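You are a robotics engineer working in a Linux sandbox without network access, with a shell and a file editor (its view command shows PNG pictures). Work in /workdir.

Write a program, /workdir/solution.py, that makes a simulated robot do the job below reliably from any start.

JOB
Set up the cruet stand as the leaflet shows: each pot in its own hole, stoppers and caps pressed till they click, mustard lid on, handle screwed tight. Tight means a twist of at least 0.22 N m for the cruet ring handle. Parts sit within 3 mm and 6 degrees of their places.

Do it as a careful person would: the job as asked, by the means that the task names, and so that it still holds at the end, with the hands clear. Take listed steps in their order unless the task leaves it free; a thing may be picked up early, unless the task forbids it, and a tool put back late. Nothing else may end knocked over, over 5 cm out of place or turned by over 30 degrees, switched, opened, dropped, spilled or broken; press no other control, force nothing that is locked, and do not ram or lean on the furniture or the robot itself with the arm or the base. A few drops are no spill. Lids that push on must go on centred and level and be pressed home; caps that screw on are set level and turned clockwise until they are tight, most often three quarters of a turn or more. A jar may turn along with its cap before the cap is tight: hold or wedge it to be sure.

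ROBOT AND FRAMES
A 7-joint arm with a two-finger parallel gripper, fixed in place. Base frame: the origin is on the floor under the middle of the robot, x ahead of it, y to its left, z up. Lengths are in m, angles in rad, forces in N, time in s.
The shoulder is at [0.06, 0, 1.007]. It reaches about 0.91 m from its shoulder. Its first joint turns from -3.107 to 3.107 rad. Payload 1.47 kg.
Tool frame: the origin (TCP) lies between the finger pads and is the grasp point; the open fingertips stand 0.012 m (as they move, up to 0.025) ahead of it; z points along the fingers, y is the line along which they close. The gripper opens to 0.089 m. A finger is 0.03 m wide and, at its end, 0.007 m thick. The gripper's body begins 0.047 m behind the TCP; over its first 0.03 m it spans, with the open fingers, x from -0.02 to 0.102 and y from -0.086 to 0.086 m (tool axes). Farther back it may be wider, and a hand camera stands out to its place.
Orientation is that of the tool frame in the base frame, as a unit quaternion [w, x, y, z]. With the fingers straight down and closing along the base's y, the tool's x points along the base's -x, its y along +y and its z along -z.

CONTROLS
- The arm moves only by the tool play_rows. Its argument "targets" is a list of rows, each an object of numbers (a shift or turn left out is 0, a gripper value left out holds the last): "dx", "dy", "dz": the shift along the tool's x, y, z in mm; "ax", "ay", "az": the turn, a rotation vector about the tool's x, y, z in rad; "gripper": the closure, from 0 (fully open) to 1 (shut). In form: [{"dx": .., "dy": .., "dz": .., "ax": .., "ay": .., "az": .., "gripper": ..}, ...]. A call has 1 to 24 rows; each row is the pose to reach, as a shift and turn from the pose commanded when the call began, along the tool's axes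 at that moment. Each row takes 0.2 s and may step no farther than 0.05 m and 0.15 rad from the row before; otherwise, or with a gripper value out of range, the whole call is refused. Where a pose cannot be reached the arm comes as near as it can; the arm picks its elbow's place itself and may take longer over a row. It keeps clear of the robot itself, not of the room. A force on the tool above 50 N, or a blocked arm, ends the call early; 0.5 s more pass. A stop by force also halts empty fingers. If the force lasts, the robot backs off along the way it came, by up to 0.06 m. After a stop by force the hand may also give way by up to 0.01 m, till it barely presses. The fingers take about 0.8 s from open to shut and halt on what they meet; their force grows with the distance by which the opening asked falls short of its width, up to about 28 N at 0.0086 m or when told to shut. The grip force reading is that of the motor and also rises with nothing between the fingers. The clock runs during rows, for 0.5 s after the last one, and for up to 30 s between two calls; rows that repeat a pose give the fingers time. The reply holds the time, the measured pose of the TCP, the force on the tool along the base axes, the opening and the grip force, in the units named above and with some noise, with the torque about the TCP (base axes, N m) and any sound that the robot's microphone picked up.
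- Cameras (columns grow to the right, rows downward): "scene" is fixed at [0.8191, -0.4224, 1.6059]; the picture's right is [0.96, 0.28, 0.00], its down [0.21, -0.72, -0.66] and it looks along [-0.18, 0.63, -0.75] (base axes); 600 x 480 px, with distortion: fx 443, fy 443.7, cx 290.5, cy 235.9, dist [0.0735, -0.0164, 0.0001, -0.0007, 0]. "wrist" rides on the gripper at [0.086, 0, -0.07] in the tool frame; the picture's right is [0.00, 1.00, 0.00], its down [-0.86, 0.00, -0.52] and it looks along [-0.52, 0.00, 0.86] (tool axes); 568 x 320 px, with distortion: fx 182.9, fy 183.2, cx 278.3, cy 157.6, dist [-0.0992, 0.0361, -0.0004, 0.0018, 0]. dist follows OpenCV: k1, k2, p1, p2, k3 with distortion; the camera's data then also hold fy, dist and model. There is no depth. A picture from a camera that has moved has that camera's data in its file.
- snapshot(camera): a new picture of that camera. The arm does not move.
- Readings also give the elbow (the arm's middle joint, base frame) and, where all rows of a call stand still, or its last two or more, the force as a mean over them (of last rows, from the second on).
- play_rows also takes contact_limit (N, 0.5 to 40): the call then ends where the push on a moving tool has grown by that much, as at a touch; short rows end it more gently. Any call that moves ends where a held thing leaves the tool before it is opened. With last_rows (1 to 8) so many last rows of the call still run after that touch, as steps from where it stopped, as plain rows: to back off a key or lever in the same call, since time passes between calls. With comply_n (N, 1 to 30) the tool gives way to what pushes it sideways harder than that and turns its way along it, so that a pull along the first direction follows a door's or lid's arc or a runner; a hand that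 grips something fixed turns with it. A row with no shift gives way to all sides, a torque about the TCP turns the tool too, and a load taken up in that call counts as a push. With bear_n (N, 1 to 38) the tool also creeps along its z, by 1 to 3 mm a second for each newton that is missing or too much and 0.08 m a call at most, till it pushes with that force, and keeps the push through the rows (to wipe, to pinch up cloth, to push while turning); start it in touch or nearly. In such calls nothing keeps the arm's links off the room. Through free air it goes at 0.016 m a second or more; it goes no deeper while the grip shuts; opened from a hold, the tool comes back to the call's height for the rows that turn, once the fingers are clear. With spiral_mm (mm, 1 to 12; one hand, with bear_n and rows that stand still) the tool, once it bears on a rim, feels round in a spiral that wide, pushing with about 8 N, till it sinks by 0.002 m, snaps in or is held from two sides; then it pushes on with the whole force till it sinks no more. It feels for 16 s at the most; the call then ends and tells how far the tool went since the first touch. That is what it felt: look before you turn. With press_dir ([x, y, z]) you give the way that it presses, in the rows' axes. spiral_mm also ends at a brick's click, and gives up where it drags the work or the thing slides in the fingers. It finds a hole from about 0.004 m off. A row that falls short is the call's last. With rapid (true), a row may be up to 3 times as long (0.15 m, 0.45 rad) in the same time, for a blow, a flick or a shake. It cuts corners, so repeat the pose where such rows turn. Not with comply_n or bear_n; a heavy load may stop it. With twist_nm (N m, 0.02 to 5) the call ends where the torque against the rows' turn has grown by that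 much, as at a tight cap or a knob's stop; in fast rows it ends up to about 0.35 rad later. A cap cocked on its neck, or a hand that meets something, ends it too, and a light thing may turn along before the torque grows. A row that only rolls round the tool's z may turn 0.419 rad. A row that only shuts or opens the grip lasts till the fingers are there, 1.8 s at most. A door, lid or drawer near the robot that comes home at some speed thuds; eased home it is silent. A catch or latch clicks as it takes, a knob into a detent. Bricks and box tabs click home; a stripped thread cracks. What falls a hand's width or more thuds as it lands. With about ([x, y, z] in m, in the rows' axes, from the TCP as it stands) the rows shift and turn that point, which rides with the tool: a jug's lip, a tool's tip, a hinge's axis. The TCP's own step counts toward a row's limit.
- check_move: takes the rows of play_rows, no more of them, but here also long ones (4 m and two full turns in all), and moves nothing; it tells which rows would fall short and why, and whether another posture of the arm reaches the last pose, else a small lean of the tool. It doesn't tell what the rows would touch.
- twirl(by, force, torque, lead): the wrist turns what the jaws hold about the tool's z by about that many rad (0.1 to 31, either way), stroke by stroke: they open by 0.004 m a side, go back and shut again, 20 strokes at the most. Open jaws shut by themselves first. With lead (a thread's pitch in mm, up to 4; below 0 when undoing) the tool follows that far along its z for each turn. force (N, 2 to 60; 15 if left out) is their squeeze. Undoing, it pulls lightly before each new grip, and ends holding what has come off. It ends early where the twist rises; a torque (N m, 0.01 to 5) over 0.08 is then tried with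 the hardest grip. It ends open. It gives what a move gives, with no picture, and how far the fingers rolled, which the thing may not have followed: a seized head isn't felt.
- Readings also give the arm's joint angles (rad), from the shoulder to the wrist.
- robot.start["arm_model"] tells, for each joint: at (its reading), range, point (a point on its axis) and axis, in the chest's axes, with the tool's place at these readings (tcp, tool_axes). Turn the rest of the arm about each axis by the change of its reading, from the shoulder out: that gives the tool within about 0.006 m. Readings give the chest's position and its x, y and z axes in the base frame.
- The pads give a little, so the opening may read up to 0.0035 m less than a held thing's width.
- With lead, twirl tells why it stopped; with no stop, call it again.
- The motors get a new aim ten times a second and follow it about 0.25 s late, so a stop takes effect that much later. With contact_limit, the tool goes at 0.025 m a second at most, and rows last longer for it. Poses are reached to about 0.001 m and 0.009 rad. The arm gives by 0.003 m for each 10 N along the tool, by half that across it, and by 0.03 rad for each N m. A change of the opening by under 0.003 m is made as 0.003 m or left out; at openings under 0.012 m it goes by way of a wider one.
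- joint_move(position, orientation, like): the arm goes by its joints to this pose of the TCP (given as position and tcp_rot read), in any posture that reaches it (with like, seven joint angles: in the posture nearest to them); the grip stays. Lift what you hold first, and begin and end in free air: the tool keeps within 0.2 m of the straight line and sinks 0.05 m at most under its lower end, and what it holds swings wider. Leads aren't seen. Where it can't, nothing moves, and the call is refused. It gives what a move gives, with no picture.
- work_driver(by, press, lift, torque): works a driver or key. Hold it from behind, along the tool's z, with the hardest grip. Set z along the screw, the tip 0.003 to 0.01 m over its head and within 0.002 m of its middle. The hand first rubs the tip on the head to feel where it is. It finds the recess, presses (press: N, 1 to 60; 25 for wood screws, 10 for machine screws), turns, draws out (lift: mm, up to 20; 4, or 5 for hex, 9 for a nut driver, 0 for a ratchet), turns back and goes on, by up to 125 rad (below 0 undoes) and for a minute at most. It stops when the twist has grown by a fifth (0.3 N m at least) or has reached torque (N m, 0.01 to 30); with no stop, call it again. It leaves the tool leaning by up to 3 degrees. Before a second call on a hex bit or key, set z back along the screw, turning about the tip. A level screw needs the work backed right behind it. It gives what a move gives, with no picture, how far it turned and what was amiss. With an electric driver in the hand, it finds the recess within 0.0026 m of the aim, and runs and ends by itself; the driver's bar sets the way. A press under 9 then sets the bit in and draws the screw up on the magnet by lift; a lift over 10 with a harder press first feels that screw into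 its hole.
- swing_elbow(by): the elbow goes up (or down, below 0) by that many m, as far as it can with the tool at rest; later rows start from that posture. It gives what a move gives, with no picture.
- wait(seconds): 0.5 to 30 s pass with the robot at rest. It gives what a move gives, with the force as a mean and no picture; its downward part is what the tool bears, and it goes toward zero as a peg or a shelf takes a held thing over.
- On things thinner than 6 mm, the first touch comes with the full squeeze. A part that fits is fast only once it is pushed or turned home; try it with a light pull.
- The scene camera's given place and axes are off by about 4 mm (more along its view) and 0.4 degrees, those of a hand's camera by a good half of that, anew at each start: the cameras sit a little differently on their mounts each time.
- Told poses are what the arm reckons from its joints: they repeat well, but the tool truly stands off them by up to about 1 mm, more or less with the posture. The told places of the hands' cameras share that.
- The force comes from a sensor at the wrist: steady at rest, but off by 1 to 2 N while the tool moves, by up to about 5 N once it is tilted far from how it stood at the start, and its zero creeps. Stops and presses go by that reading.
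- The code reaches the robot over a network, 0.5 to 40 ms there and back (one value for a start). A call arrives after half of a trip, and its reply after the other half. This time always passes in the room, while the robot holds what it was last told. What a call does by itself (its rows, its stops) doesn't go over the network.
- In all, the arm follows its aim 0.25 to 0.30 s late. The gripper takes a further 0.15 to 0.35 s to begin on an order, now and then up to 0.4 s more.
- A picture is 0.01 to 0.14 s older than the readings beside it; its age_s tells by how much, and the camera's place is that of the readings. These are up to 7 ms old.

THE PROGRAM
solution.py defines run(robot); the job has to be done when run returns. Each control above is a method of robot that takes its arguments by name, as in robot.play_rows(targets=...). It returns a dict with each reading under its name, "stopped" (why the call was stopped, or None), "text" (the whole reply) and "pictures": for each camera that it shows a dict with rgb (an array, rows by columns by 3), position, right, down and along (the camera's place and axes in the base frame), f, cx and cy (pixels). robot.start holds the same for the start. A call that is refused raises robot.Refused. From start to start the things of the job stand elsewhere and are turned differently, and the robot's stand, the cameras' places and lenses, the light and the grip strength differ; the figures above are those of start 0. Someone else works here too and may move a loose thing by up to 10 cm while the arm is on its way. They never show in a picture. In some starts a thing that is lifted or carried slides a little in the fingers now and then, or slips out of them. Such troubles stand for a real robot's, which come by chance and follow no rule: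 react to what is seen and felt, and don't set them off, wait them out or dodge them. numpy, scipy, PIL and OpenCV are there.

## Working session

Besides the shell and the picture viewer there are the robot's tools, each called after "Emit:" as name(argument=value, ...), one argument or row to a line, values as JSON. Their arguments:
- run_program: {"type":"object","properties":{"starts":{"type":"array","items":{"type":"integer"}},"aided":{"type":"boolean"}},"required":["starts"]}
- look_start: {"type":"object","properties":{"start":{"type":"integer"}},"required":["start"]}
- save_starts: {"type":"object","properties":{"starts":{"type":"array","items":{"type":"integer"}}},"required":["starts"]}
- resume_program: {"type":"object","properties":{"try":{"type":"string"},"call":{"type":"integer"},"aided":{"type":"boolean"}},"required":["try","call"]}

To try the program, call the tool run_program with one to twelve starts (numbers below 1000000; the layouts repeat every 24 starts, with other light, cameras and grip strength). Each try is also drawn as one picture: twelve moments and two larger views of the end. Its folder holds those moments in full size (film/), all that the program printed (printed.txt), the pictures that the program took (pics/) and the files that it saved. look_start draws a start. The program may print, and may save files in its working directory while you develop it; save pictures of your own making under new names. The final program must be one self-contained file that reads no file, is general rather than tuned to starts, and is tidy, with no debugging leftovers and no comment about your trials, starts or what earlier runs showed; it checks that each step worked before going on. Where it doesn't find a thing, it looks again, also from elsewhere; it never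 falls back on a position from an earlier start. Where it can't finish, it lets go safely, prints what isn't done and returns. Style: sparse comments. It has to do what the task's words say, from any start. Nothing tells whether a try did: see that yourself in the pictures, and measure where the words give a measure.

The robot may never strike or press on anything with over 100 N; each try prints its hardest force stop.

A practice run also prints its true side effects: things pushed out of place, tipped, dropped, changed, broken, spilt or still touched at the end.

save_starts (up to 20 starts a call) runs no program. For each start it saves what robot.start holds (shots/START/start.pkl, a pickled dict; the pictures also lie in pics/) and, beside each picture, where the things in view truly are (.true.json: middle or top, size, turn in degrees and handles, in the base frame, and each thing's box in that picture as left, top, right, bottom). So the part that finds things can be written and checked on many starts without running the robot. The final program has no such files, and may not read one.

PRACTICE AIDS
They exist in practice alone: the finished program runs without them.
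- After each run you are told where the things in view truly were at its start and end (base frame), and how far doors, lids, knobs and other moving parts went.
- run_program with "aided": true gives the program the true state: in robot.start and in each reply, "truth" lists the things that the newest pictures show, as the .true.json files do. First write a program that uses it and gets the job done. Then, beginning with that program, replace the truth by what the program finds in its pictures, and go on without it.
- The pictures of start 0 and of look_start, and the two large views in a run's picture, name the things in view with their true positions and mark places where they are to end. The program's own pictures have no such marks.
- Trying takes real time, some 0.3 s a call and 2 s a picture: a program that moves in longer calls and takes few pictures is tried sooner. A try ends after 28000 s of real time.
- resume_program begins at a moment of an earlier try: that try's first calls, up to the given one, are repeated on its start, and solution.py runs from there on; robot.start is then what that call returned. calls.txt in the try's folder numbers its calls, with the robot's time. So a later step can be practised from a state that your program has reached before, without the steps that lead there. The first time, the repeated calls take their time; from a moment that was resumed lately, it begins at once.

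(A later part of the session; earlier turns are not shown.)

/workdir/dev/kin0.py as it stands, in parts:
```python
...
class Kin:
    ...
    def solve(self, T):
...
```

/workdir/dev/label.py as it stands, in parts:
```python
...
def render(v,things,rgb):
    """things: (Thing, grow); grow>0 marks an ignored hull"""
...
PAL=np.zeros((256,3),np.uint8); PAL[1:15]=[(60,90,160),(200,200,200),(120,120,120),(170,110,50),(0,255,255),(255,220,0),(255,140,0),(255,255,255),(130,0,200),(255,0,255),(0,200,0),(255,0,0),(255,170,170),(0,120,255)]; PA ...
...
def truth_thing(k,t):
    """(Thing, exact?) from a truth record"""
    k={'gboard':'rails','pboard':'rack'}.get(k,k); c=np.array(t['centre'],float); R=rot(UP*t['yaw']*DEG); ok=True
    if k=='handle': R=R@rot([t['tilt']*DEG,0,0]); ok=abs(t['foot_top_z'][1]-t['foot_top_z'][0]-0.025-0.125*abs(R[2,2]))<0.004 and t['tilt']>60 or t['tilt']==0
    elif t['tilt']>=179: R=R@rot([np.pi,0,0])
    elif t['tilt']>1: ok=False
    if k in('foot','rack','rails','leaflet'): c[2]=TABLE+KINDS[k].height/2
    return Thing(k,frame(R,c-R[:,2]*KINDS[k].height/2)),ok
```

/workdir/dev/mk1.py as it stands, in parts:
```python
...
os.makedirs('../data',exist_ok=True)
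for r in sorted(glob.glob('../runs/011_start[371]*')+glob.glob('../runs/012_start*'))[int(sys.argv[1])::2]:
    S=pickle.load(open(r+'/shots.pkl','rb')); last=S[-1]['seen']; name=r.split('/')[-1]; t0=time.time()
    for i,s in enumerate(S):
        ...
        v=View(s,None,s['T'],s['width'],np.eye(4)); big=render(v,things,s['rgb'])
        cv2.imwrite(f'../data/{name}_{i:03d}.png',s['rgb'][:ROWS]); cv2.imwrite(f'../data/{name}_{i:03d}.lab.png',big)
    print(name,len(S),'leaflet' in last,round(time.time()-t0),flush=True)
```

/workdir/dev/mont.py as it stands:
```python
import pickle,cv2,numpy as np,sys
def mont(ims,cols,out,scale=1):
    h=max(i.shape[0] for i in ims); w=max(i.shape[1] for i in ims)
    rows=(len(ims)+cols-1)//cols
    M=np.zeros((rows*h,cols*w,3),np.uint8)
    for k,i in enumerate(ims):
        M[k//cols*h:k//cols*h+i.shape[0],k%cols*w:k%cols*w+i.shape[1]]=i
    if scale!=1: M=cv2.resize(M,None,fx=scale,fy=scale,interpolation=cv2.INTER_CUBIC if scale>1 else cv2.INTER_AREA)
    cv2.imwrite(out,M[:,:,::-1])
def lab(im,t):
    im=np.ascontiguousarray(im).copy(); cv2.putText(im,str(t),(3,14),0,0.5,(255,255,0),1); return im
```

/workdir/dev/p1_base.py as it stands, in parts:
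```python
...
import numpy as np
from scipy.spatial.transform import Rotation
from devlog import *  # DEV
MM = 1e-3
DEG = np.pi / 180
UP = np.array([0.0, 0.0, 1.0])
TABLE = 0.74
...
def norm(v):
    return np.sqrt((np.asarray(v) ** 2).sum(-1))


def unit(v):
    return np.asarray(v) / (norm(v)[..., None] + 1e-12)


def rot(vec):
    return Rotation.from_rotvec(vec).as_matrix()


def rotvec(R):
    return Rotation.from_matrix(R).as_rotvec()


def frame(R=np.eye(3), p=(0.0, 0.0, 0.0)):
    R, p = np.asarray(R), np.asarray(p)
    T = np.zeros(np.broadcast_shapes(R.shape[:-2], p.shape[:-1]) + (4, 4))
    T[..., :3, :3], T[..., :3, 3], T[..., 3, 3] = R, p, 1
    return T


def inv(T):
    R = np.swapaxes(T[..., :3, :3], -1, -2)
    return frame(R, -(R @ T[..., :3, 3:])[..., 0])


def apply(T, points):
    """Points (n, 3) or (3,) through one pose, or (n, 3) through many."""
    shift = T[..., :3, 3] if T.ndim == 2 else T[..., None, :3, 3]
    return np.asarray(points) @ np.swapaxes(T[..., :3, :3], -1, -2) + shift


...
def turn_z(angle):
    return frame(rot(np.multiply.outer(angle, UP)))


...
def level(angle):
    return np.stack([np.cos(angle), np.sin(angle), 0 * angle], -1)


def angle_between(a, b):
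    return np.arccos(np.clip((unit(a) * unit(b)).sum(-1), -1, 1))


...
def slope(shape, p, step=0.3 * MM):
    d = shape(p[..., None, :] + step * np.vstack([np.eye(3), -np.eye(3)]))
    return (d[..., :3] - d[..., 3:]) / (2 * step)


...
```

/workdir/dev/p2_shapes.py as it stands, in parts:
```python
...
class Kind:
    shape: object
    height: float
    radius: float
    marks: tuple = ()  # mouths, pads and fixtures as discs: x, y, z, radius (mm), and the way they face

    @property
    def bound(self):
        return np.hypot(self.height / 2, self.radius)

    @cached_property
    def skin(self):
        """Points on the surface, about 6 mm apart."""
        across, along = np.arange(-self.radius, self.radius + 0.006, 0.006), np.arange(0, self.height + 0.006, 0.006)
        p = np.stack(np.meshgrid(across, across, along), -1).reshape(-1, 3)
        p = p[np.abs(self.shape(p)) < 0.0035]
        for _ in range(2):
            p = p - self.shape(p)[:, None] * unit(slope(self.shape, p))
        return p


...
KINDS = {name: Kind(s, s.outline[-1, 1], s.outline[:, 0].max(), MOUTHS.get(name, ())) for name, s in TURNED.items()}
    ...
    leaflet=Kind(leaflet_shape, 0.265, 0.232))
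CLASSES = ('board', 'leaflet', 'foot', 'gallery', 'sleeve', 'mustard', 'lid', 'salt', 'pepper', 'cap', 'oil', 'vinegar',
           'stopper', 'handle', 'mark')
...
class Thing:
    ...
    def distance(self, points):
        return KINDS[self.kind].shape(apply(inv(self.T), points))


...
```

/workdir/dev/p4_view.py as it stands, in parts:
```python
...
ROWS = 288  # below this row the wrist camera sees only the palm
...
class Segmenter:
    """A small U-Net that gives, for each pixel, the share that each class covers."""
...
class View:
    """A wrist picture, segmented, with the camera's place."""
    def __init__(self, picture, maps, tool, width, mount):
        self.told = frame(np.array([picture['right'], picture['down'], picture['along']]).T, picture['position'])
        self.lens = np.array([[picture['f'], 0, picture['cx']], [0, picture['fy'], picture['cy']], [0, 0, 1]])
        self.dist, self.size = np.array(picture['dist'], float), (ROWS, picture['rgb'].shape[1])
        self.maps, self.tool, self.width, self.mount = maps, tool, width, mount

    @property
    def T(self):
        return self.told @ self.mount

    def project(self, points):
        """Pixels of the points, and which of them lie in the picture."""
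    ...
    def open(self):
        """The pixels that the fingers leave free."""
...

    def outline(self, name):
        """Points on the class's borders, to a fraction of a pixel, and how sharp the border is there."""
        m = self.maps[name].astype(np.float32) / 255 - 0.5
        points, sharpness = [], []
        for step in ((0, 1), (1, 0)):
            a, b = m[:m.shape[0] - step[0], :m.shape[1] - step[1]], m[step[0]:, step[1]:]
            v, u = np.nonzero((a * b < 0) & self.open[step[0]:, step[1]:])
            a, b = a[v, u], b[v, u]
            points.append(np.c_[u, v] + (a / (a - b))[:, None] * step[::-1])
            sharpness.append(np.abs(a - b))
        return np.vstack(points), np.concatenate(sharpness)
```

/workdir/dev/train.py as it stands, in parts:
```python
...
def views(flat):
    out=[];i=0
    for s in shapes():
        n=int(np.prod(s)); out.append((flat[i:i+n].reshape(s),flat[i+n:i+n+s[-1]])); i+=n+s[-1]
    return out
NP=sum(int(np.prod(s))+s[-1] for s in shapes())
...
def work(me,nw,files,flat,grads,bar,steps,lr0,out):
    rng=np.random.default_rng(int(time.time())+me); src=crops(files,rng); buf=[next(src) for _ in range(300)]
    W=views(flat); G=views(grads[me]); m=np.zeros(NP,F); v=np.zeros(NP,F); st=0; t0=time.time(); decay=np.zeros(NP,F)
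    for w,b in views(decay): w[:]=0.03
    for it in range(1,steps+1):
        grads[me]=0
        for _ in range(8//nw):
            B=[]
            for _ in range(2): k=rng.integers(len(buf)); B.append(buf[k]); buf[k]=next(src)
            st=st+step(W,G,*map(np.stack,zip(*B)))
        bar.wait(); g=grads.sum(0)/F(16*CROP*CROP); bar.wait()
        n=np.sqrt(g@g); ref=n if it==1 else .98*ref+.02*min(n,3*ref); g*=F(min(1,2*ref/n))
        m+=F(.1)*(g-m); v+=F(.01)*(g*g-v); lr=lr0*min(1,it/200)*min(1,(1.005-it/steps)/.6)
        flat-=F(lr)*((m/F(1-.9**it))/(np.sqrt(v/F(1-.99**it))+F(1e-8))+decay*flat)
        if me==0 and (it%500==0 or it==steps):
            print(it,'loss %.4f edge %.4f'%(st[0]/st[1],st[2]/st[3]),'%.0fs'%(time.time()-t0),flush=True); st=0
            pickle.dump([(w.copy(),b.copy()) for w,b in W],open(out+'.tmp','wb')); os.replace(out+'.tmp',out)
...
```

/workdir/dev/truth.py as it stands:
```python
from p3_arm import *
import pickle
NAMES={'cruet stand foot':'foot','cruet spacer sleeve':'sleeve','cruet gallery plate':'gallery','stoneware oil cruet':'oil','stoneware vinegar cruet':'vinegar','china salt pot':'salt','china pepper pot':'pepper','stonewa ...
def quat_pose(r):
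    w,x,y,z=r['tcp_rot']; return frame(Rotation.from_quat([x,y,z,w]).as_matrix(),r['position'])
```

View /workdir/view/a.png

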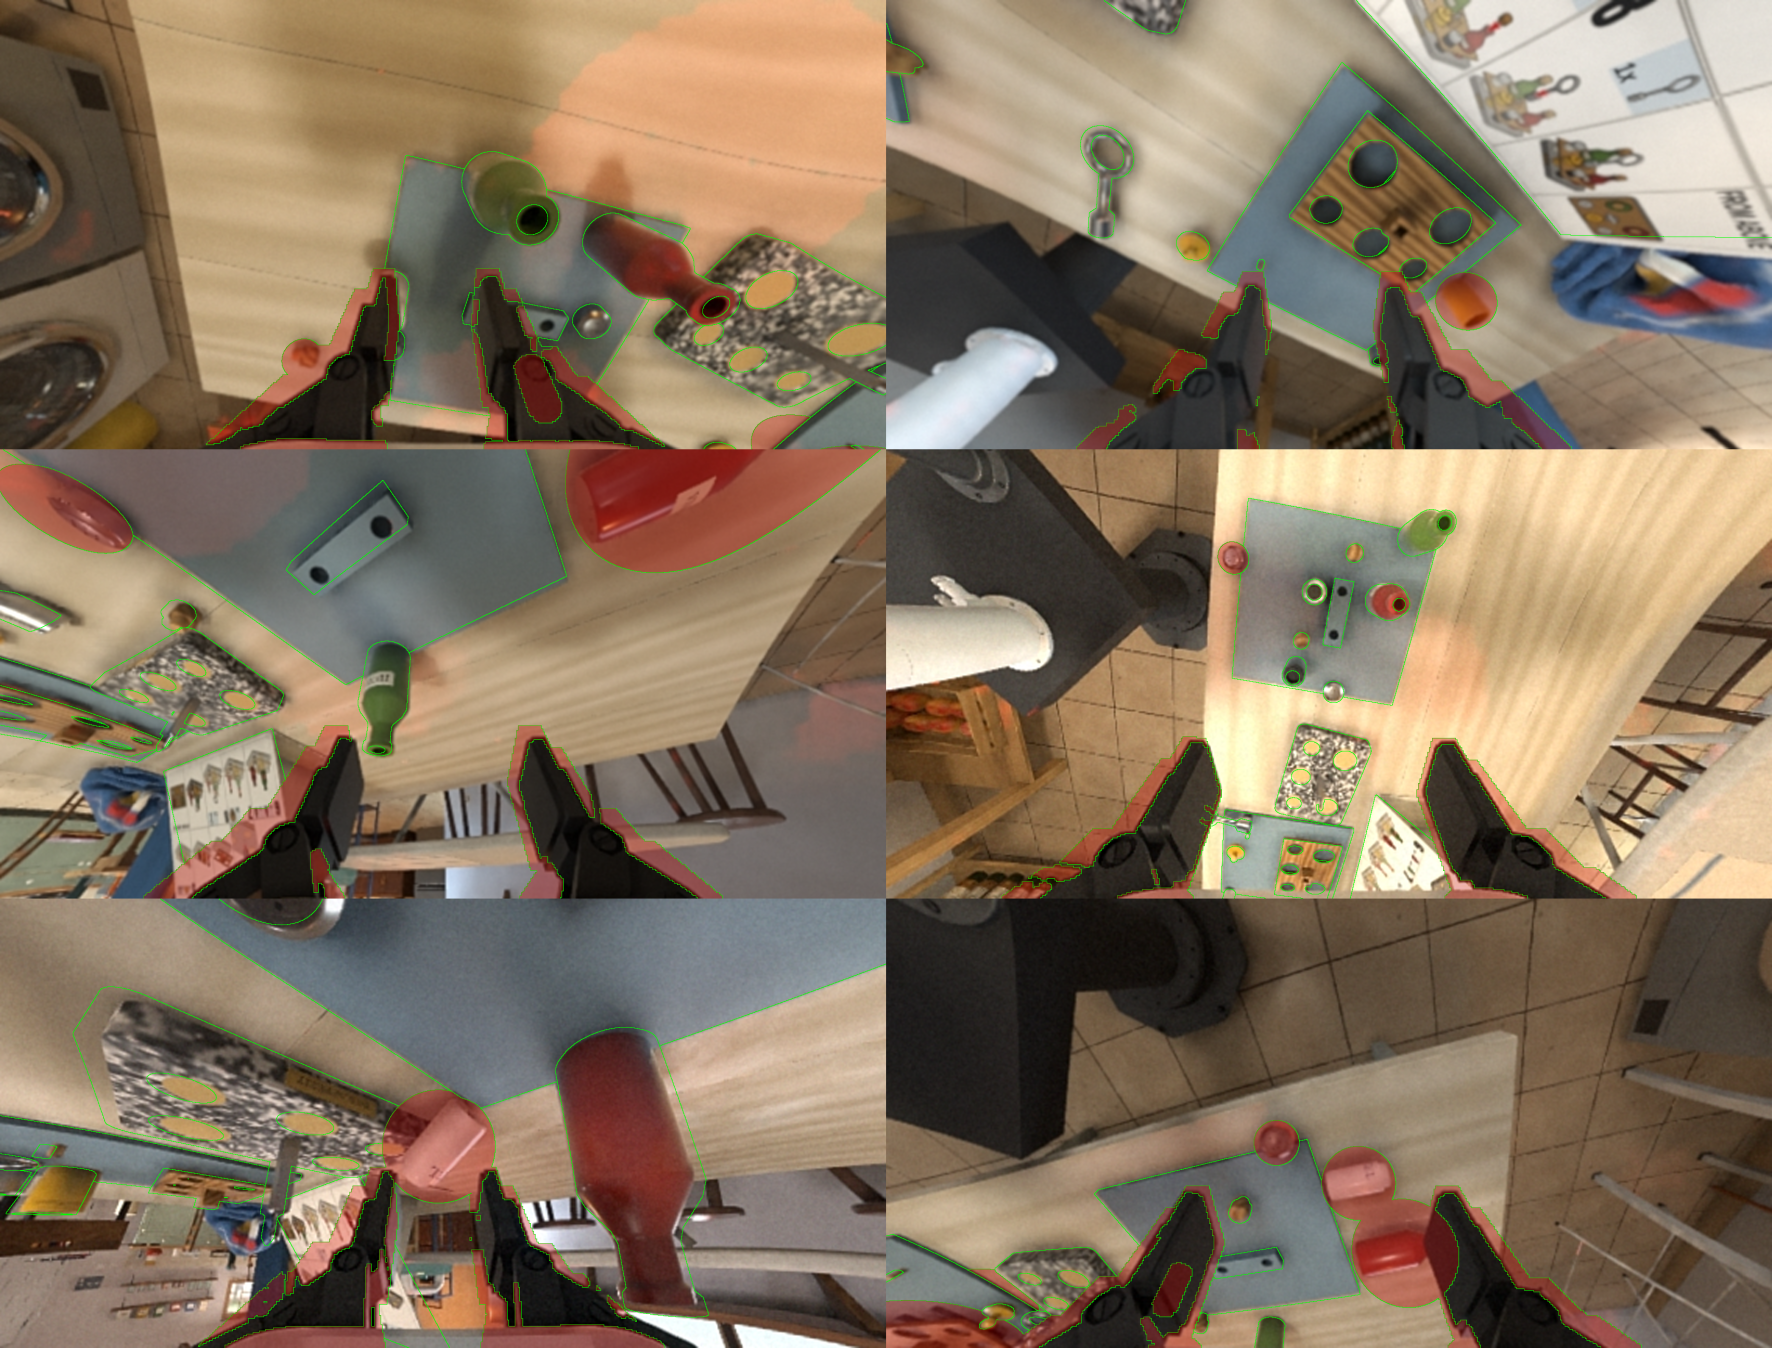

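```bash
cd /workdir/dev
python3 - <<'E'
s=open('p4_view.py').read()
s=s.replace("""        self.maps, self.tool, self.width, self.mount = maps, tool, width, mount
""","""        self.maps, self.tool, self.width, self.mount = maps, tool, width, mount
        self.outlines = {}
""")
a=s.index("    def outline(")
s=s[:a]+'''    def outline(self, name):
        """Rays through the class's borders, to a fraction of a pixel, and how sharp the border is there."""
        if name not in self.outlines:
            m = self.maps[name].astype(np.float32) / 255 - 0.5
            points, sharpness = [], []
            for step in ((0, 1), (1, 0)):
                a, b = m[:m.shape[0] - step[0], :m.shape[1] - step[1]], m[step[0]:, step[1]:]
                v, u = np.nonzero((a * b < 0) & self.open[step[0]:, step[1]:])
                a, b = a[v, u], b[v, u]
                points.append(np.c_[u, v] + (a / (a - b))[:, None] * step[::-1])
                sharpness.append(np.abs(a - b))
            self.outlines[name] = self.rays(np.vstack(points)), np.concatenate(sharpness)
        return self.outlines[name]
'''
open('p4_view.py','w').write(s)
s=open('p2_shapes.py').read()
s=s.replace("""    @property
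    def axis(self):""","""    @property
    def label(self):
        return 'board' if self.kind in BOARDS else self.kind

    @property
    def axis(self):""")
s=s.replace("""CLASSES = (""","""BOARDS = ('rack', 'rails')
CLASSES = (""")
s=s.replace("""        return KINDS[self.kind].shape(apply(inv(self.T), points))
""","""        return KINDS[self.kind].shape((points - self.T[:3, 3]) @ self.T[:3, :3])
""")
open('p2_shapes.py','w').write(s)
s=open('p1_base.py').read()
s=s.replace("from scipy.spatial","from scipy import ndimage\nfrom scipy.spatial")
s=s.replace("""    return np.sqrt((np.asarray(v) ** 2).sum(-1))""","""    return np.sqrt(np.einsum('...i,...i', v, v))""")
open('p1_base.py','w').write(s)
E
cat > p5_fit.py <<'E'
from p4_view import *  # DEV


# ---------------------------------------------------------------- finding things in pictures

PIXEL = 1 / 183
FREE = np.array([0.03, 0.03, 0.03, 1.0, 1.0, 1.0])  # how far a pose may stray: x, y, z and the three turns
FLAT = np.array([0.03, 0.03, 1e-5, 1e-4, 1e-4, 1.0])


def nearest(thing, origins, rays, limit=np.inf, rounds=3):
    """How far along each ray it passes closest to the thing, and how close."""
    half, rows = KINDS[thing.kind].bound, np.arange(len(rays))
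    t, limit = ((thing.middle - origins) * rays).sum(-1), np.reshape(limit, (-1, 1))
    for count in [int(9 + half / 0.004) if half < 0.15 else 25] + [7] * rounds:
        ts = np.clip(t[:, None] + np.linspace(-half, half, count), 0.02, limit)
        d = thing.distance(origins[..., None, :] + rays[:, None] * ts[..., None])
        k = d.argmin(1)
        t, half = ts[rows, k], 2 * half / (count - 1)
    return t, d[rows, k]


def on_marks(thing, origins, rays):
    """The same for the edges of the thing's marks, with the way out of the mark."""
    x, y, z, radius, facing = np.array(KINDS[thing.kind].marks).T
    towards = (rays @ thing.axis)[:, None]
    centres = apply(thing.T, np.c_[x, y, z] * MM) - origins[..., None, :]
    t = (centres @ thing.axis) / np.where(np.abs(towards) < 1e-3, 1e-3, towards)
    off = rays[:, None] * t[..., None] - centres
    d = np.where((towards * facing < -0.12) & (t > 0), norm(off) - radius * MM, 1.0)
    rows, k = np.arange(len(rays)), d.argmin(1)
    out = unit(off[rows, k])
    out = out - thing.axis * (out * rays).sum(-1, keepdims=True) / np.where(np.abs(towards) < 0.1, 1, towards)
    return np.maximum(t[rows, k], 0.02), d[rows, k] / norm(out), unit(out)


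def passes(thing, origin, rays, margin):
    to = thing.middle - origin
    return (rays @ to > 0) & (norm(np.cross(rays, to)) < KINDS[thing.kind].bound + margin) | (norm(to) < KINDS[thing.kind].bound)


def hidden(origin, rays, t, others):
    covered = np.zeros(len(rays), bool)
    for other in others:
        near = passes(other, origin, rays, 0.003) & ~covered
        if other.kind not in BOARDS and near.any():
            along, d = nearest(other, origin, rays[near], t[near] - 4 * MM, 1)
            covered[near] = d < 0.5 * MM + along * PIXEL
    return covered


class Edges:
    """The rays along a thing's outline and marks in some views, and the pose that it is expected near."""

    def __init__(self, thing, views, others, leeway=FREE, axes=np.eye(3), most=150):
        self.thing, self.views, self.leeway, self.axes, self.anchor = thing, views, leeway, axes, thing.T
        found = [np.zeros((0, 6))]
        for (i, view), mark in itertools.product(enumerate(views), range(1 + bool(KINDS[thing.kind].marks))):
            own, sharpness = view.outline('mark' if mark else thing.label)
            origin, rays = view.T[:3, 3], own @ view.T[:3, :3].T
            keep = np.flatnonzero(passes(thing, origin, rays, 0.008))
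            keep = keep[np.linspace(0, len(keep) - 1, min(len(keep), most)).astype(int)]
            if len(keep):
                t = (on_marks if mark else nearest)(thing, origin, rays[keep])[0]
                keep = keep[~hidden(origin, rays[keep], t, others)]
                weight = np.minimum(sharpness[keep] / 0.5, 1) ** 2 * min(1, 30 / (len(keep) + 1))
                found.append(np.c_[own[keep], weight, np.tile([i, mark], (len(keep), 1))])
        found = np.vstack(found)
        self.own, self.weight, self.index, self.mark = found[:, :3], found[:, 3], found[:, 4].astype(int), found[:, 5] > 0

    def equations(self, scale):
        """Weighted misses in pixels, and how they change with the thing's pose and with the camera's mount."""
        cameras = np.array([view.T for view in self.views])[self.index]
        R, origins = cameras[:, :3, :3], cameras[:, :3, 3]
        rays = (R @ self.own[..., None])[..., 0]
        thing, mark = self.thing, self.mark
        t, d, out = np.zeros(len(rays)), np.zeros(len(rays)), np.zeros_like(rays)
        t[~mark], d[~mark] = nearest(thing, origins[~mark], rays[~mark])
        out[~mark] = slope(thing.distance, (origins + rays * t[:, None])[~mark])
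        if mark.any():
            t[mark], d[mark], out[mark] = on_marks(thing, origins[mark], rays[mark])
        out -= rays * (out * rays).sum(-1, keepdims=True)
        self.miss = d / (t * PIXEL)
        root = np.sqrt(self.weight) * (norm(out) > 0.25) / (1 + (self.miss / scale) ** 2) / 0.4
        out, arm = unit(out) * (root / (t * PIXEL))[:, None], rays * t[:, None]
        by_pose = -np.hstack([out @ self.axes, np.cross(origins + arm - thing.middle, out) @ self.axes])
        by_mount = np.hstack([(v[:, None] @ R)[:, 0] for v in (out, np.cross(arm, out))])
        return self.miss * root, by_pose, by_mount

    def strayed(self):
        anchor = Thing(self.thing.kind, self.anchor)
        return np.r_[(self.thing.middle - anchor.middle) @ self.axes, rotvec((self.thing.T @ inv(anchor.T))[:3, :3]) @ self.axes]

    def shift(self, step):
        middle, R = self.thing.middle, rot(self.axes @ step[3:])
        self.thing.T = frame(R, middle + self.axes @ step[:3] - R @ middle) @ self.thing.T


def fit(edges, scales=(6, 4, 3, 2, 1.5, 1.2, 1.2), mount=None):
    """Moves the things, and the camera's mount if given, till their outlines match; gives the poses' uncertainty."""
    slack = [1e-7] * 6 if mount is None else [0.004] * 3 + [0.006] * 3
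    prior = np.concatenate([e.leeway for e in edges] + [slack]) ** -2.0
    for scale in scales:
        off = np.zeros(6) if mount is None else np.r_[mount[:3, 3], rotvec(mount[:3, :3])]
        H, g = np.diag(prior), prior * np.concatenate([e.strayed() for e in edges] + [off])
        for i, e in enumerate(edges):
            miss, by_pose, by_mount = e.equations(scale)
            J, own = np.hstack([by_pose, by_mount]), np.r_[6 * i:6 * i + 6, -6:0]
            H[np.ix_(own, own)] += J.T @ J
            g[own] += J.T @ miss
        damping = np.tile([0.004] * 3 + [0.12] * 3, len(edges) + 1) ** -2.0
        step = -np.linalg.solve(H + np.diag(damping), g).reshape(-1, 6)
        for e, own in zip(edges, step):
            e.shift(own * (1.3 if scale > 1.5 else 1))
        if mount is not None:
            mount[:] = mount @ frame(rot(step[-1, 3:]), step[-1, :3])
    return np.sqrt(np.linalg.inv(H).diagonal()).reshape(-1, 6)


class Patch:
    """Pixels round a thing in some views, to tell how well a pose explains them."""

    def __init__(self, thing, views, others, across=30):
        self.parts, bound = [], KINDS[thing.kind].bound
        shell = thing.middle + bound * unit(np.array(list(itertools.product((-1, 0, 1), repeat=3)), float))
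        for view in views:
            uv = np.clip(view.project(shell)[0], 0, np.array(view.size[::-1]) - 1)
            low, high = uv.min(0), uv.max(0)
            step = max(1, np.sqrt(np.prod(high - low)) / across)
            uv = np.round(np.mgrid[low[0]:high[0]:step, low[1]:high[1]:step].reshape(2, -1).T)
            (share, free), marks = view.share(thing.label, uv), view.share('mark', uv)[0]
            origin, rays = view.T[:3, 3], view.rays(uv) @ view.T[:3, :3].T
            free &= passes(thing, origin, rays, 0)
            if free.any():
                t = nearest(thing, origin, rays[free], rounds=1)[0]
                free[free] = (share[free] > 0.5) | ~hidden(origin, rays[free], t, others)
            self.parts.append((origin, rays[free], share[free], (marks * share)[free]))

    def overlaps(self, thing):
        """For each view the area that model and picture share, and the area that either covers."""
        sums = np.zeros((len(self.parts), 2))
        for total, (origin, rays, share, marks) in zip(sums, self.parts):
            if len(rays):
                layers = [(nearest(thing, origin, rays, rounds=2), share, 1)]
                if KINDS[thing.kind].marks:
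                    layers.append((on_marks(thing, origin, rays), marks, 1.5))
                for (t, d, *_), seen, weight in layers:
                    model = np.clip(0.5 - d / (t * PIXEL), 0, 1)
                    total += weight * np.array([np.minimum(model, seen).sum(), np.maximum(model, seen).sum()])
        return sums

    def agreement(self, thing):
        shared, either = self.overlaps(thing).sum(0)
        return shared / (either + 3)


class Votes:
    """A grid over the table that tells where the views agree on a class."""
    CELL = 0.01

    def __init__(self, views, centre, half, height):
        self.corner = np.r_[centre[:2] - half, TABLE + self.CELL / 2]
        counts = np.round(np.array([2 * half, 2 * half, height]) / self.CELL).astype(int)
        grid = self.corner + self.CELL * np.moveaxis(np.indices(counts), 0, -1)
        self.views, self.pixels = views, []
        for view in views:
            uv, inside = view.project(grid)
            u, v = np.moveaxis(np.round(uv * inside[..., None]).astype(np.int32), -1, 0)
            self.pixels.append((v * view.size[1] + u, inside & view.open[v, u]))

    def of(self, label):
        total, count, best = 0, 0, 0
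        for view, (pixel, free) in zip(self.views, self.pixels):
            share = view.maps[label].ravel()[pixel] * free / np.float32(255)
            total, count, best = total + share, count + free, np.maximum(best, share)
        return (total - best) / np.maximum(count - 1, 1).astype(np.float32) * (count > 1)

    def spots(self, kind, most):
        """Likely poses, standing on the table for the big things and upright at some height for the parts."""
        size, votes = KINDS[kind], self.of(Thing(kind, None).label)
        if size.bound < 0.1:
            score, yaws = ndimage.gaussian_filter(votes, size.bound / 2.2 / self.CELL, mode='constant'), None
        else:
            skin = size.skin[np.linspace(0, len(size.skin) - 1, 260).astype(int)] + UP * 0.016 * (kind == 'gallery')
            padded, (nx, ny, nz) = np.pad(np.moveaxis(votes, 2, 0), ((0, 0), (25, 25), (25, 25))), votes.shape
            yaws = np.arange(0, 360, 7.5) * DEG
            cells = np.round(apply(turn_z(yaws), skin) / self.CELL + [25, 25, -0.45]).astype(int)
            score = np.dstack([sum(padded[min(k, nz - 1), i:i + nx, j:j + ny] for i, j, k in c) for c in cells]) / len(skin)
        found = []
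        while len(found) < most and score.max() > 0.04:
            i, j, k = np.unravel_index(score.argmax(), score.shape)
            p = self.corner + self.CELL * np.array([i, j, k])
            if yaws is None:
                found.append(frame(p=p - UP * size.height / 2))
            else:
                found.append(frame(rot(UP * yaws[k]), [p[0], p[1], TABLE + 0.016 * (kind == 'gallery')]))
            r = int(np.ceil(size.radius * (1.3 if yaws is None else 0.9) / self.CELL))
            score[max(i - r, 0):i + r + 1, max(j - r, 0):j + r + 1] = 0
        return found


def guesses(kind, T):
    """Poses about the same middle from which to start fitting."""
    quarters = turn_z(np.arange(4) * 90 * DEG)
    if kind == 'leaflet':
        return [T]
    if KINDS[kind].bound > 0.1:
        return T @ quarters
    lying = turn_z(np.arange(8) * 45 * DEG) @ frame(rot([90 * DEG, 0, 0]))
    ends = turn_z(np.arange(3) * 60 * DEG) if kind == 'handle' else frame(rot([[0, 0, 0], [np.pi, 0, 0]]))
    centre = frame(p=UP * KINDS[kind].height / 2)
    return T @ centre @ np.concatenate([ends, lying]) @ inv(centre)


def leeway_of(kind):
    if kind == 'gallery':
        return np.array([0.03, 0.03, 0.01, 0.08, 0.08, 1.0])
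    return FLAT if KINDS[kind].bound > 0.1 else FREE


def refine(thing, views, others, leeway=None, **options):
    edges = Edges(thing, views, others, leeway_of(thing.kind) if leeway is None else leeway, **options)
    return fit([edges], (3, 2, 1.5, 1.2, 1.2))[0]


def identify(kinds, T, views, others):
    """The thing of one of the kinds that best explains the views near T, and how well it does."""
    tries = [Thing(kind, guess) for kind in kinds for guess in guesses(kind, T)]
    patch = Patch(tries[0], views, others)
    edges = Edges(tries[0], views, others, leeway_of(kinds[0]), most=40)
    for thing in tries:
        edges.thing, edges.anchor = thing, thing.T
        fit([edges], (10, 6, 4, 3, 2, 2))
    tries = sorted(tries, key=patch.agreement)[-3:]
    for thing in tries:
        refine(thing, views, others, most=80)
    patch = Patch(tries[-1], views, others, 45)
    return max(((thing, patch.agreement(thing)) for thing in tries), key=lambda pair: pair[1])
E
cat ../nets/n1.log
```

```text
188912 params 995 pictures
500 loss 1.5846 edge 0.5795 45s
1000 loss 1.0702 edge 0.4677 88s
```

```bash
cd /workdir/dev; sleep 450; cat ../nets/n1.log; cat > t2.py <<'E'
from label import *
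from mont import *
import glob,sys,time
net=Segmenter(pickle.load(open(sys.argv[1],'rb')))
def colour(m):
    P=np.stack([m[c] for c in CLASSES[:-1]],-1)/255.; im=P@PAL[1:15]; k=m['mark'][...,None]/255.
    return (im*(1-.6*k)+k*[0,90,0]).clip(0,255).astype(np.uint8)
if __name__=='__main__':
    f=sorted(glob.glob('../data/*.lab.png'))[int(sys.argv[2])::170]; ims=[]
    for x in f[:6]:
        im=cv2.imread(x[:-8]+'.png'); t=time.time(); m=net(im); ims+=[im,colour(m)]
    print(time.time()-t); mont(ims,4,'../view/a.png',.8)
E
python3 t2.py ../nets/n1.pkl 23
```

```text
188912 params 995 pictures
500 loss 1.5846 edge 0.5795 45s
1000 loss 1.0702 edge 0.4677 88s
1500 loss 0.9289 edge 0.4407 133s
2000 loss 0.8540 edge 0.4242 179s
2500 loss 0.8207 edge 0.4230 228s
3000 loss 0.7518 edge 0.4048 275s
3500 loss 0.7178 edge 0.4009 321s
4000 loss 0.6615 edge 0.3837 368s
4500 loss 0.6104 edge 0.3726 415s
5000 loss 0.5846 edge 0.3662 464s
5500 loss 0.5327 edge 0.3576 508s
6000 loss 0.4884 edge 0.3485 551s
0.05896806716918945
```

View /workdir/view/a.png

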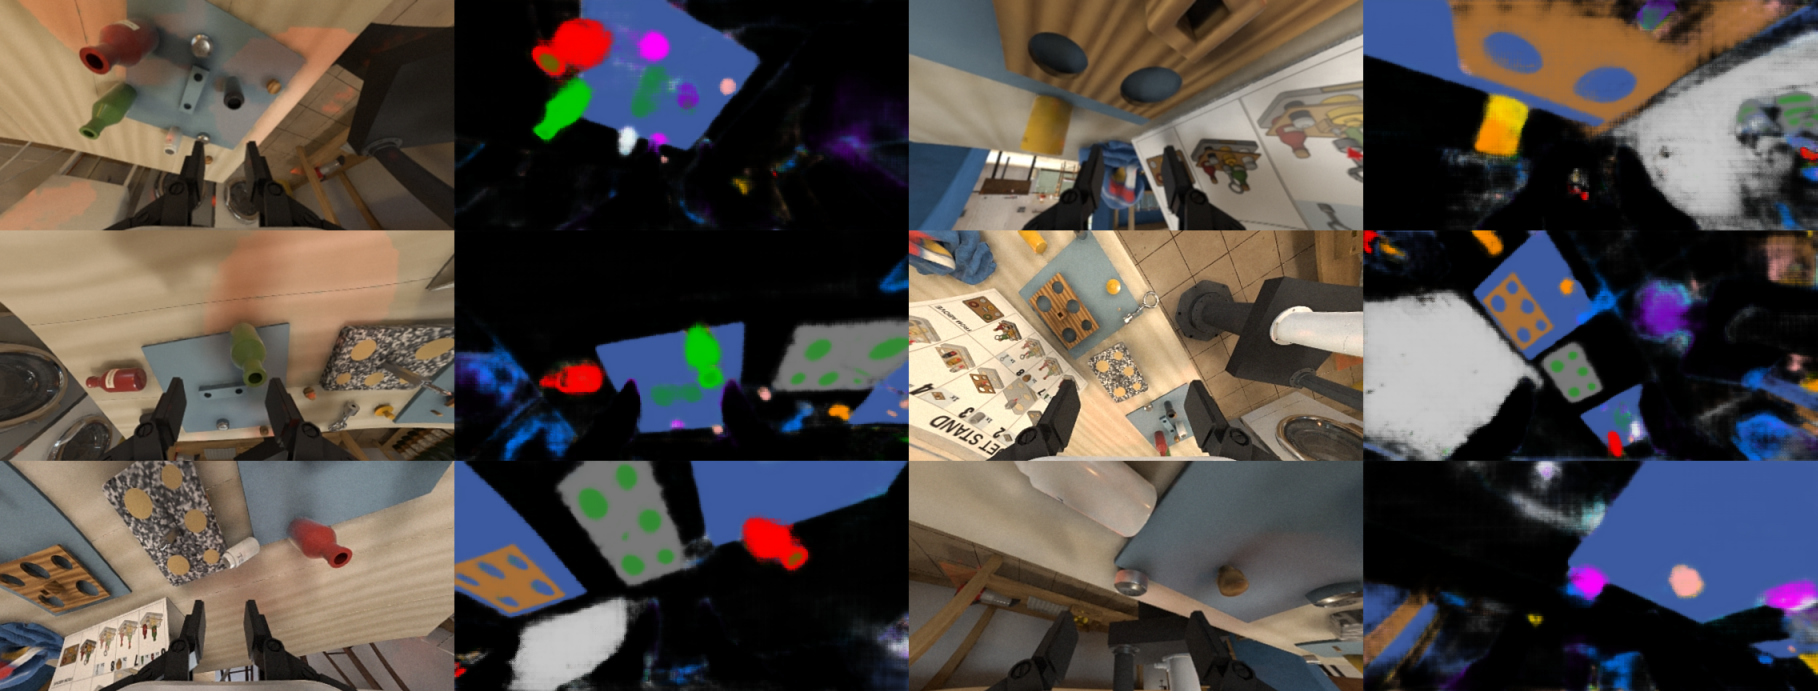

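```bash
cd /workdir/dev; cat > mk2.py <<'E'
from label import *
from p5_fit import *
import glob,sys,time,copy
def oriented(k,t):
    c=np.array(t['centre'],float); th=t['tilt']*DEG; ps=t['yaw']*DEG; out=[]; sx,sy,sz=t['size']; E=t['foot_top_z'][1]-t['foot_top_z'][0]
    for ph in (ps+np.array([1,-1])*np.pi/2 if abs(t['tilt']-90)<2 and k!='handle' else ps+np.arange(36)*10*DEG):
        z=np.array([np.sin(th)*np.cos(ph),np.sin(th)*np.sin(ph),np.cos(th)])
        x=level(np.array(ps)) if abs(t['tilt']-90)<2 else unit(np.r_[np.cos(ps),np.sin(ps),-np.sin(th)*np.cos(ph-ps)/np.cos(th)])
        y=unit(np.cross(z,x)); x=np.cross(y,z); R=np.c_[x,y,z]
        if abs(t['tilt']-90)<2 and k!='handle' or abs(np.abs(R[2])@t['size']-E)<0.003: out.append(Thing(k,frame(R,c-z*KINDS[k].height/2)))
    return out
def instances(S):
    inst={}; last=S[-1]['seen']; skip=set()
    for i,s in enumerate(S):
        seen=dict(S[8]['seen'] if i<8 else s['seen'])
        for k in('gboard','pboard','leaflet','rack','rails'):
            if k in last: seen[k]=last[k]
        for k,v in seen.items():
            for t in v:
                for key,e in inst.items():
                    if key[0]==k and np.abs(np.subtract(key[1],t['centre'])).max()<0.0011 and abs(key[2]-t['tilt'])<2: e['idx'].append(i); break
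                else: inst[(k,tuple(t['centre']),t['tilt'])]=dict(k=k,t=t,idx=[i])
    for e in inst.values():
        if e['idx'][0]>0: skip|={e['idx'][0]}
        if e['idx'][-1]<len(S)-1: skip|={e['idx'][-1]}
        e['th'],e['ok']=truth_thing(e['k'],e['t'])
    return list(inst.values()),skip
def useful(th,V,idx,n):
    sc=[]
    for i in idx:
        uv,ins=V[i].project(th.middle[None]); d=norm(th.middle-V[i].T[:3,3])
        if V[i].share(th.label,uv,ins)[1][0]: sc.append((d*(1+(norm(uv[0]-[284,140])/200)**2),i))
    return [V[i] for d,i in sorted(sc)[:n]]
if __name__=='__main__':
  net=Segmenter(pickle.load(open(sys.argv[1],'rb')))
  for r in sorted(glob.glob('../runs/011_start[371]*')+glob.glob('../runs/012_start*'))[int(sys.argv[2])::2]:
    S=pickle.load(open(r+'/shots.pkl','rb')); name=r.split('/')[-1]; t0=time.time(); mount=np.eye(4)
    V=[View(s,net(s['rgb'][:ROWS]),s['T'],s['width'],mount) for s in S]; I,skip=instances(S); I=[e for e in I if len(e['idx'])>1]
    for e in I: e['idx']=[i for i in e['idx'] if i not in skip]; e['T0']=e['th'].T
    oth=lambda e:[o['th'] for o in I if o is not e and len(set(o['idx'])&set(e['idx']))>len(e['idx'])/2]
    def edges(e,lee,n=14):
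        E=Edges(e['th'],useful(e['th'],V,e['idx'],n*(2 if e['k'] in('foot','gallery') else 1)),oth(e),np.array(lee),most=60); E.anchor=e['T0']; return E
    def lee(e):
        if e['ok'] and e['k']!='handle': return [4e-4,4e-4,2e-4,.002,.002,.006] if e['k']!='leaflet' else [1e-3]*3+[.01]*3
        return [4e-4]*3+([.03,.03,.03] if e['t']['tilt']<88 else [.01,.01,.01])
    for sc in ((8,6,4,3),(2,1.5,1.2)):
        fit([E for E in (edges(e,lee(e)) for e in I if e['ok'] and e['k'] not in('leaflet',)) if len(E.own)],sc,mount)
    msg=[]
    for e in I:
        if not e['ok']:
            k=e['th'].kind; views=useful(e['th'],V,e['idx'],10); H=oriented(k,e['t'])
            if not H or not views: msg.append(f'NONE {k}'); continue
            P=Patch(H[0],views,oth(e),40); sc=np.array([P.agreement(h) for h in H]); b=H[sc.argmax()]
            far=[s for s,h in zip(sc,H) if angle_between(h.axis*[1,1,0],b.axis*[1,1,0])>1.4]
            e['th']=b; e['T0']=b.T; e['done']=True; msg.append('%s/%d %.2f(%.2f)'%(k,e['t']['tilt'],sc.max(),max(far+[0])))
    Es=[E for E in (edges(e,lee(e)) for e in I if e['ok'] or 'done' in e) if len(E.own)]; fit(Es,(3,2,1.5,1.2),mount)
    print(name,np.round(mount[:3,3]*1e3,1),np.round(rotvec(mount[:3,:3])*1e3,1),'med %.2f'%np.median(np.abs(np.concatenate([E.miss for E in Es]))),*msg,flush=True)
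    own=[]
    for i,(s,v) in enumerate(zip(S,V)):
        f=f'../data/{name}_{i:03d}.lab.png'
        if i in skip:
            if os.path.exists(f): os.remove(f)
            own.append(None); continue
        here=[e for e in I if i in e['idx']]
        if len(sys.argv)>3:
            v.told=v.T; v.mount=np.eye(4); ths=[e['th'] for e in here]
            Es=[E for E in (Edges(Thing(t.kind,t.T),[v],[o for o in ths if o is not t],np.full(6,1e-6),most=60) for t in ths if t.kind!='leaflet') if len(E.own)]
            if Es: fit(Es,(2,1.5,1.2),v.mount,slack=[3e-4]*3+[.0015]*3)
        own.append(v.mount.copy())
        cv2.imwrite(f,render(v,[(e['th'],0) if e['ok'] or 'done' in e else (Thing('blob',frame(p=e['t']['centre'])),KINDS[e['th'].kind].bound+.003) for e in here],s['rgb']))
    pickle.dump(dict(mount=mount,own=own,I=[dict(k=e['th'].kind,T=e['th'].T,T0=e['T0'],t=e['t'],idx=e['idx']) for e in I]),open(r+'/fitted.pkl','wb'))
E
python3 - <<'E'
s=open('/workdir/dev/p5_fit.py').read()
s=s.replace("1.2, 1.2), mount=None):","1.2, 1.2), mount=None, slack=(0.004,) * 3 + (0.006,) * 3):")
s=s.replace("""    slack = [1e-7] * 6 if mount is None else [0.004] * 3 + [0.006] * 3
    prior = np.concatenate([e.leeway for e in edges] + [slack]) ** -2.0""","""    prior = np.concatenate([e.leeway for e in edges] + [[1e-7] * 6 if mount is None else slack]) ** -2.0""")
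open('/workdir/dev/p5_fit.py','w').write(s)
E
export OPENBLAS_NUM_THREADS=1; (timeout 570 python3 mk2.py ../nets/n1.pkl 0 & timeout 570 python3 mk2.py ../nets/n1.pkl 1; wait) 2>&1 | tail -30
```

```text
011_start3 [ 1.9  1.7 -0.8] [-8.   5.5  2.6] med 1.01 gallery/4 0.76(0.68) vinegar/90 0.71(0.50) cap/22 0.62(0.58)
011_start15 [-1.3 -0.4 -3.2] [-3.4 -2.2 -3.5] med 0.99 sleeve/90 0.14(0.14) gallery/4 0.77(0.72) NONE stopper NONE handle
011_start7 [-0.9 -2.1 -1. ] [-0.4 -0.3 -1.7] med 0.94 mustard/18 0.54(0.40)
012_start240 [-0.1 -1.1  3.2] [-1.5  0.6  1.5] med 0.85 sleeve/20 0.21(0.19) oil/90 0.76(0.55) vinegar/90 0.74(0.54) salt/90 0.34(0.32) cap/19 0.67(0.64)
012_start242 [ 2.6  0.4 -0.3] [-5.1  2.2 -0.8] med 0.91 oil/90 0.76(0.61) pepper/90 0.31(0.28)
012_start248 [-2.6 -1.6 -2.1] [-0.2 -1.  -2.5] med 0.82 vinegar/90 0.80(0.57) salt/90 0.17(0.16) pepper/90 0.16(0.15) mustard/16 0.69(0.54) cap/23 0.63(0.62)
012_start249 [0.7 0.2 0.5] [-1.6  4.1 -2.5] med 0.90 vinegar/90 0.75(0.58) mustard/19 0.52(0.38)
012_start252 [ 0.8  1.3 -0.3] [6.1 2.6 2. ] med 0.88 sleeve/23 0.23(0.20) gallery/4 0.76(0.67) oil/90 0.69(0.45) vinegar/90 0.72(0.58) pepper/90 0.20(0.20) cap/22 0.67(0.65)
012_start254 [-0.8  0.5 -2.8] [-1.9  2.6 -0.8] med 0.91 mustard/90 0.05(0.04) cap/18 0.59(0.56)
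012_start256 [-1.   0.3  1.6] [-4.9  6.8 -0.9] med 0.80 pepper/64 0.18(0.13) cap/25 0.63(0.60) NONE handle
012_start257 [-2.1  0.5 -5.3] [-4.4  4.   3.6] med 0.87 salt/57 0.04(0.04) lid/25 0.78(0.68)
012_start258 [ 0.1 -1.3 -0.6] [ 2.5  1.2 -0.5] med 0.89 oil/90 0.79(0.56) vinegar/90 0.73(0.51) mustard/17 0.70(0.49) stopper/92 0.75(0.64)
012_start259 [ 0.9 -0.4 -1.3] [2.  0.8 3.8] med 0.86 vinegar/90 0.69(0.48) salt/62 0.04(0.04) lid/25 0.80(0.69) NONE handle
012_start261 [0.3 0.9 0.3] [-2.2 -0.9  3.1] med 0.84 sleeve/90 0.00(0.00) gallery/4 0.77(0.68) vinegar/90 0.77(0.60) salt/90 0.21(0.20) cap/18 0.54(0.53)
012_start262 [ 0.4 -0.8  2.4] [-1.4  3.7  1.3] med 0.87 gallery/4 0.75(0.67) mustard/90 0.26(0.20) cap/26 0.49(0.47)
```

```bash
cd /workdir/dev; python3 - <<'E'
s=open('mk2.py').read()
a=s.index("def oriented"); b=s.index("def instances")
s=s[:a]+'''def oriented(k,t):
    c=np.array(t['centre'],float); ct=np.cos(t['tilt']*DEG); E=t['foot_top_z'][1]-t['foot_top_z'][0]; out=[]; b=np.arccos(abs(ct))*.9999
    for be in b*np.sin(np.linspace(-1,1,61)*np.pi/2):
        for sg in (1,-1):
            R=rot(UP*t['yaw']*DEG)@rot([0,be,0])@rot([sg*np.arccos(np.clip(ct/np.cos(be),-1,1)),0,0])
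            if abs(np.abs(R[2])@t['size']-E)>0.003 or k=='handle' and (sg<0 and ct<.5 or abs(be)>.6): continue
            if any(norm(o.T[:3,:3]-R).max()<.03 if k in('handle','gallery') else norm(o.axis-R[:,2])<.03 for o in out): continue
            out.append(Thing(k,frame(R,c-R[:,2]*KINDS[k].height/2)))
    return out
'''+s[b:]
s=s.replace("e['done']=True; msg","e.update({'done':1} if sc.max()>.45 or e['t']['tilt']>85 else {}); msg")
open('mk2.py','w').write(s)
s=open('train.py').read()
s=s.replace("""        flat-=F(lr)*((m/F(1-.9**it))/(np.sqrt(v/F(1-.99**it))+F(1e-8))+decay*flat)
""","""        upd=(m/F(1-.9**it))/(np.sqrt(v/F(1-.99**it))+F(1e-8)); m2+=F(.05)*(g-m2)
        for (u,_),(n_,_) in list(zip(views(upd),views(F(.95)*m2+F(.05)*g)))[:-1]:
            X=n_.reshape(-1,n_.shape[-1]); tr=X.shape[0]>X.shape[1]; X=X.T if tr else X; X=X/(np.linalg.norm(X)+F(1e-12))
            for _ in range(5): A=X@X.T; X=F(3.4445)*X+(F(-4.775)*A+F(2.0315)*(A@A))@X
            u[:]=((X.T if tr else X)*F(.25*np.sqrt(X.shape[1]))).reshape(u.shape)
        flat-=F(lr)*(upd+decay*flat)
""").replace("v=np.zeros(NP,F); st=0","v=np.zeros(NP,F); m2=np.zeros(NP,F); st=0")
open('train.py','w').write(s)
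E
export OPENBLAS_NUM_THREADS=1; (timeout 570 python3 mk2.py ../nets/n1.pkl 0 & timeout 570 python3 mk2.py ../nets/n1.pkl 1; wait) 2>&1 | grep -o 'NONE [a-z]*\|handle[^ ]* [^ ]*\|Error.*'; nohup python3 train.py ../nets/n2.pkl 9000 2.5e-3 2 ../nets/n1.pkl > ../nets/n2.log 2>&1 &
```

```text
handle/98 0.37(0.00)
handle/90 0.53(0.00)
handle/90 0.48(0.00)
```

```bash
sleep 575; cat /workdir/nets/n2.log
```

```text
188912 params 987 pictures
500 loss 0.5735 edge 0.3515 43s
1000 loss 0.6217 edge 0.3670 86s
1500 loss 0.5905 edge 0.3635 130s
2000 loss 0.5538 edge 0.3541 171s
2500 loss 0.5783 edge 0.3529 215s
3000 loss 0.5313 edge 0.3461 262s
3500 loss 0.5377 edge 0.3485 308s
4000 loss 0.5346 edge 0.3468 353s
4500 loss 0.4895 edge 0.3362 399s
5000 loss 0.4694 edge 0.3313 444s
5500 loss 0.4453 edge 0.3259 487s
6000 loss 0.4206 edge 0.3208 530s
```

```bash
sleep 330; cd /workdir/dev; tail -4 ../nets/n2.log; python3 t2.py ../nets/n2.pkl 23
```

```text
7500 loss 0.3637 edge 0.3044 671s
8000 loss 0.3296 edge 0.2896 717s
8500 loss 0.3112 edge 0.2850 761s
9000 loss 0.2934 edge 0.2818 806s
0.0617978572845459
```

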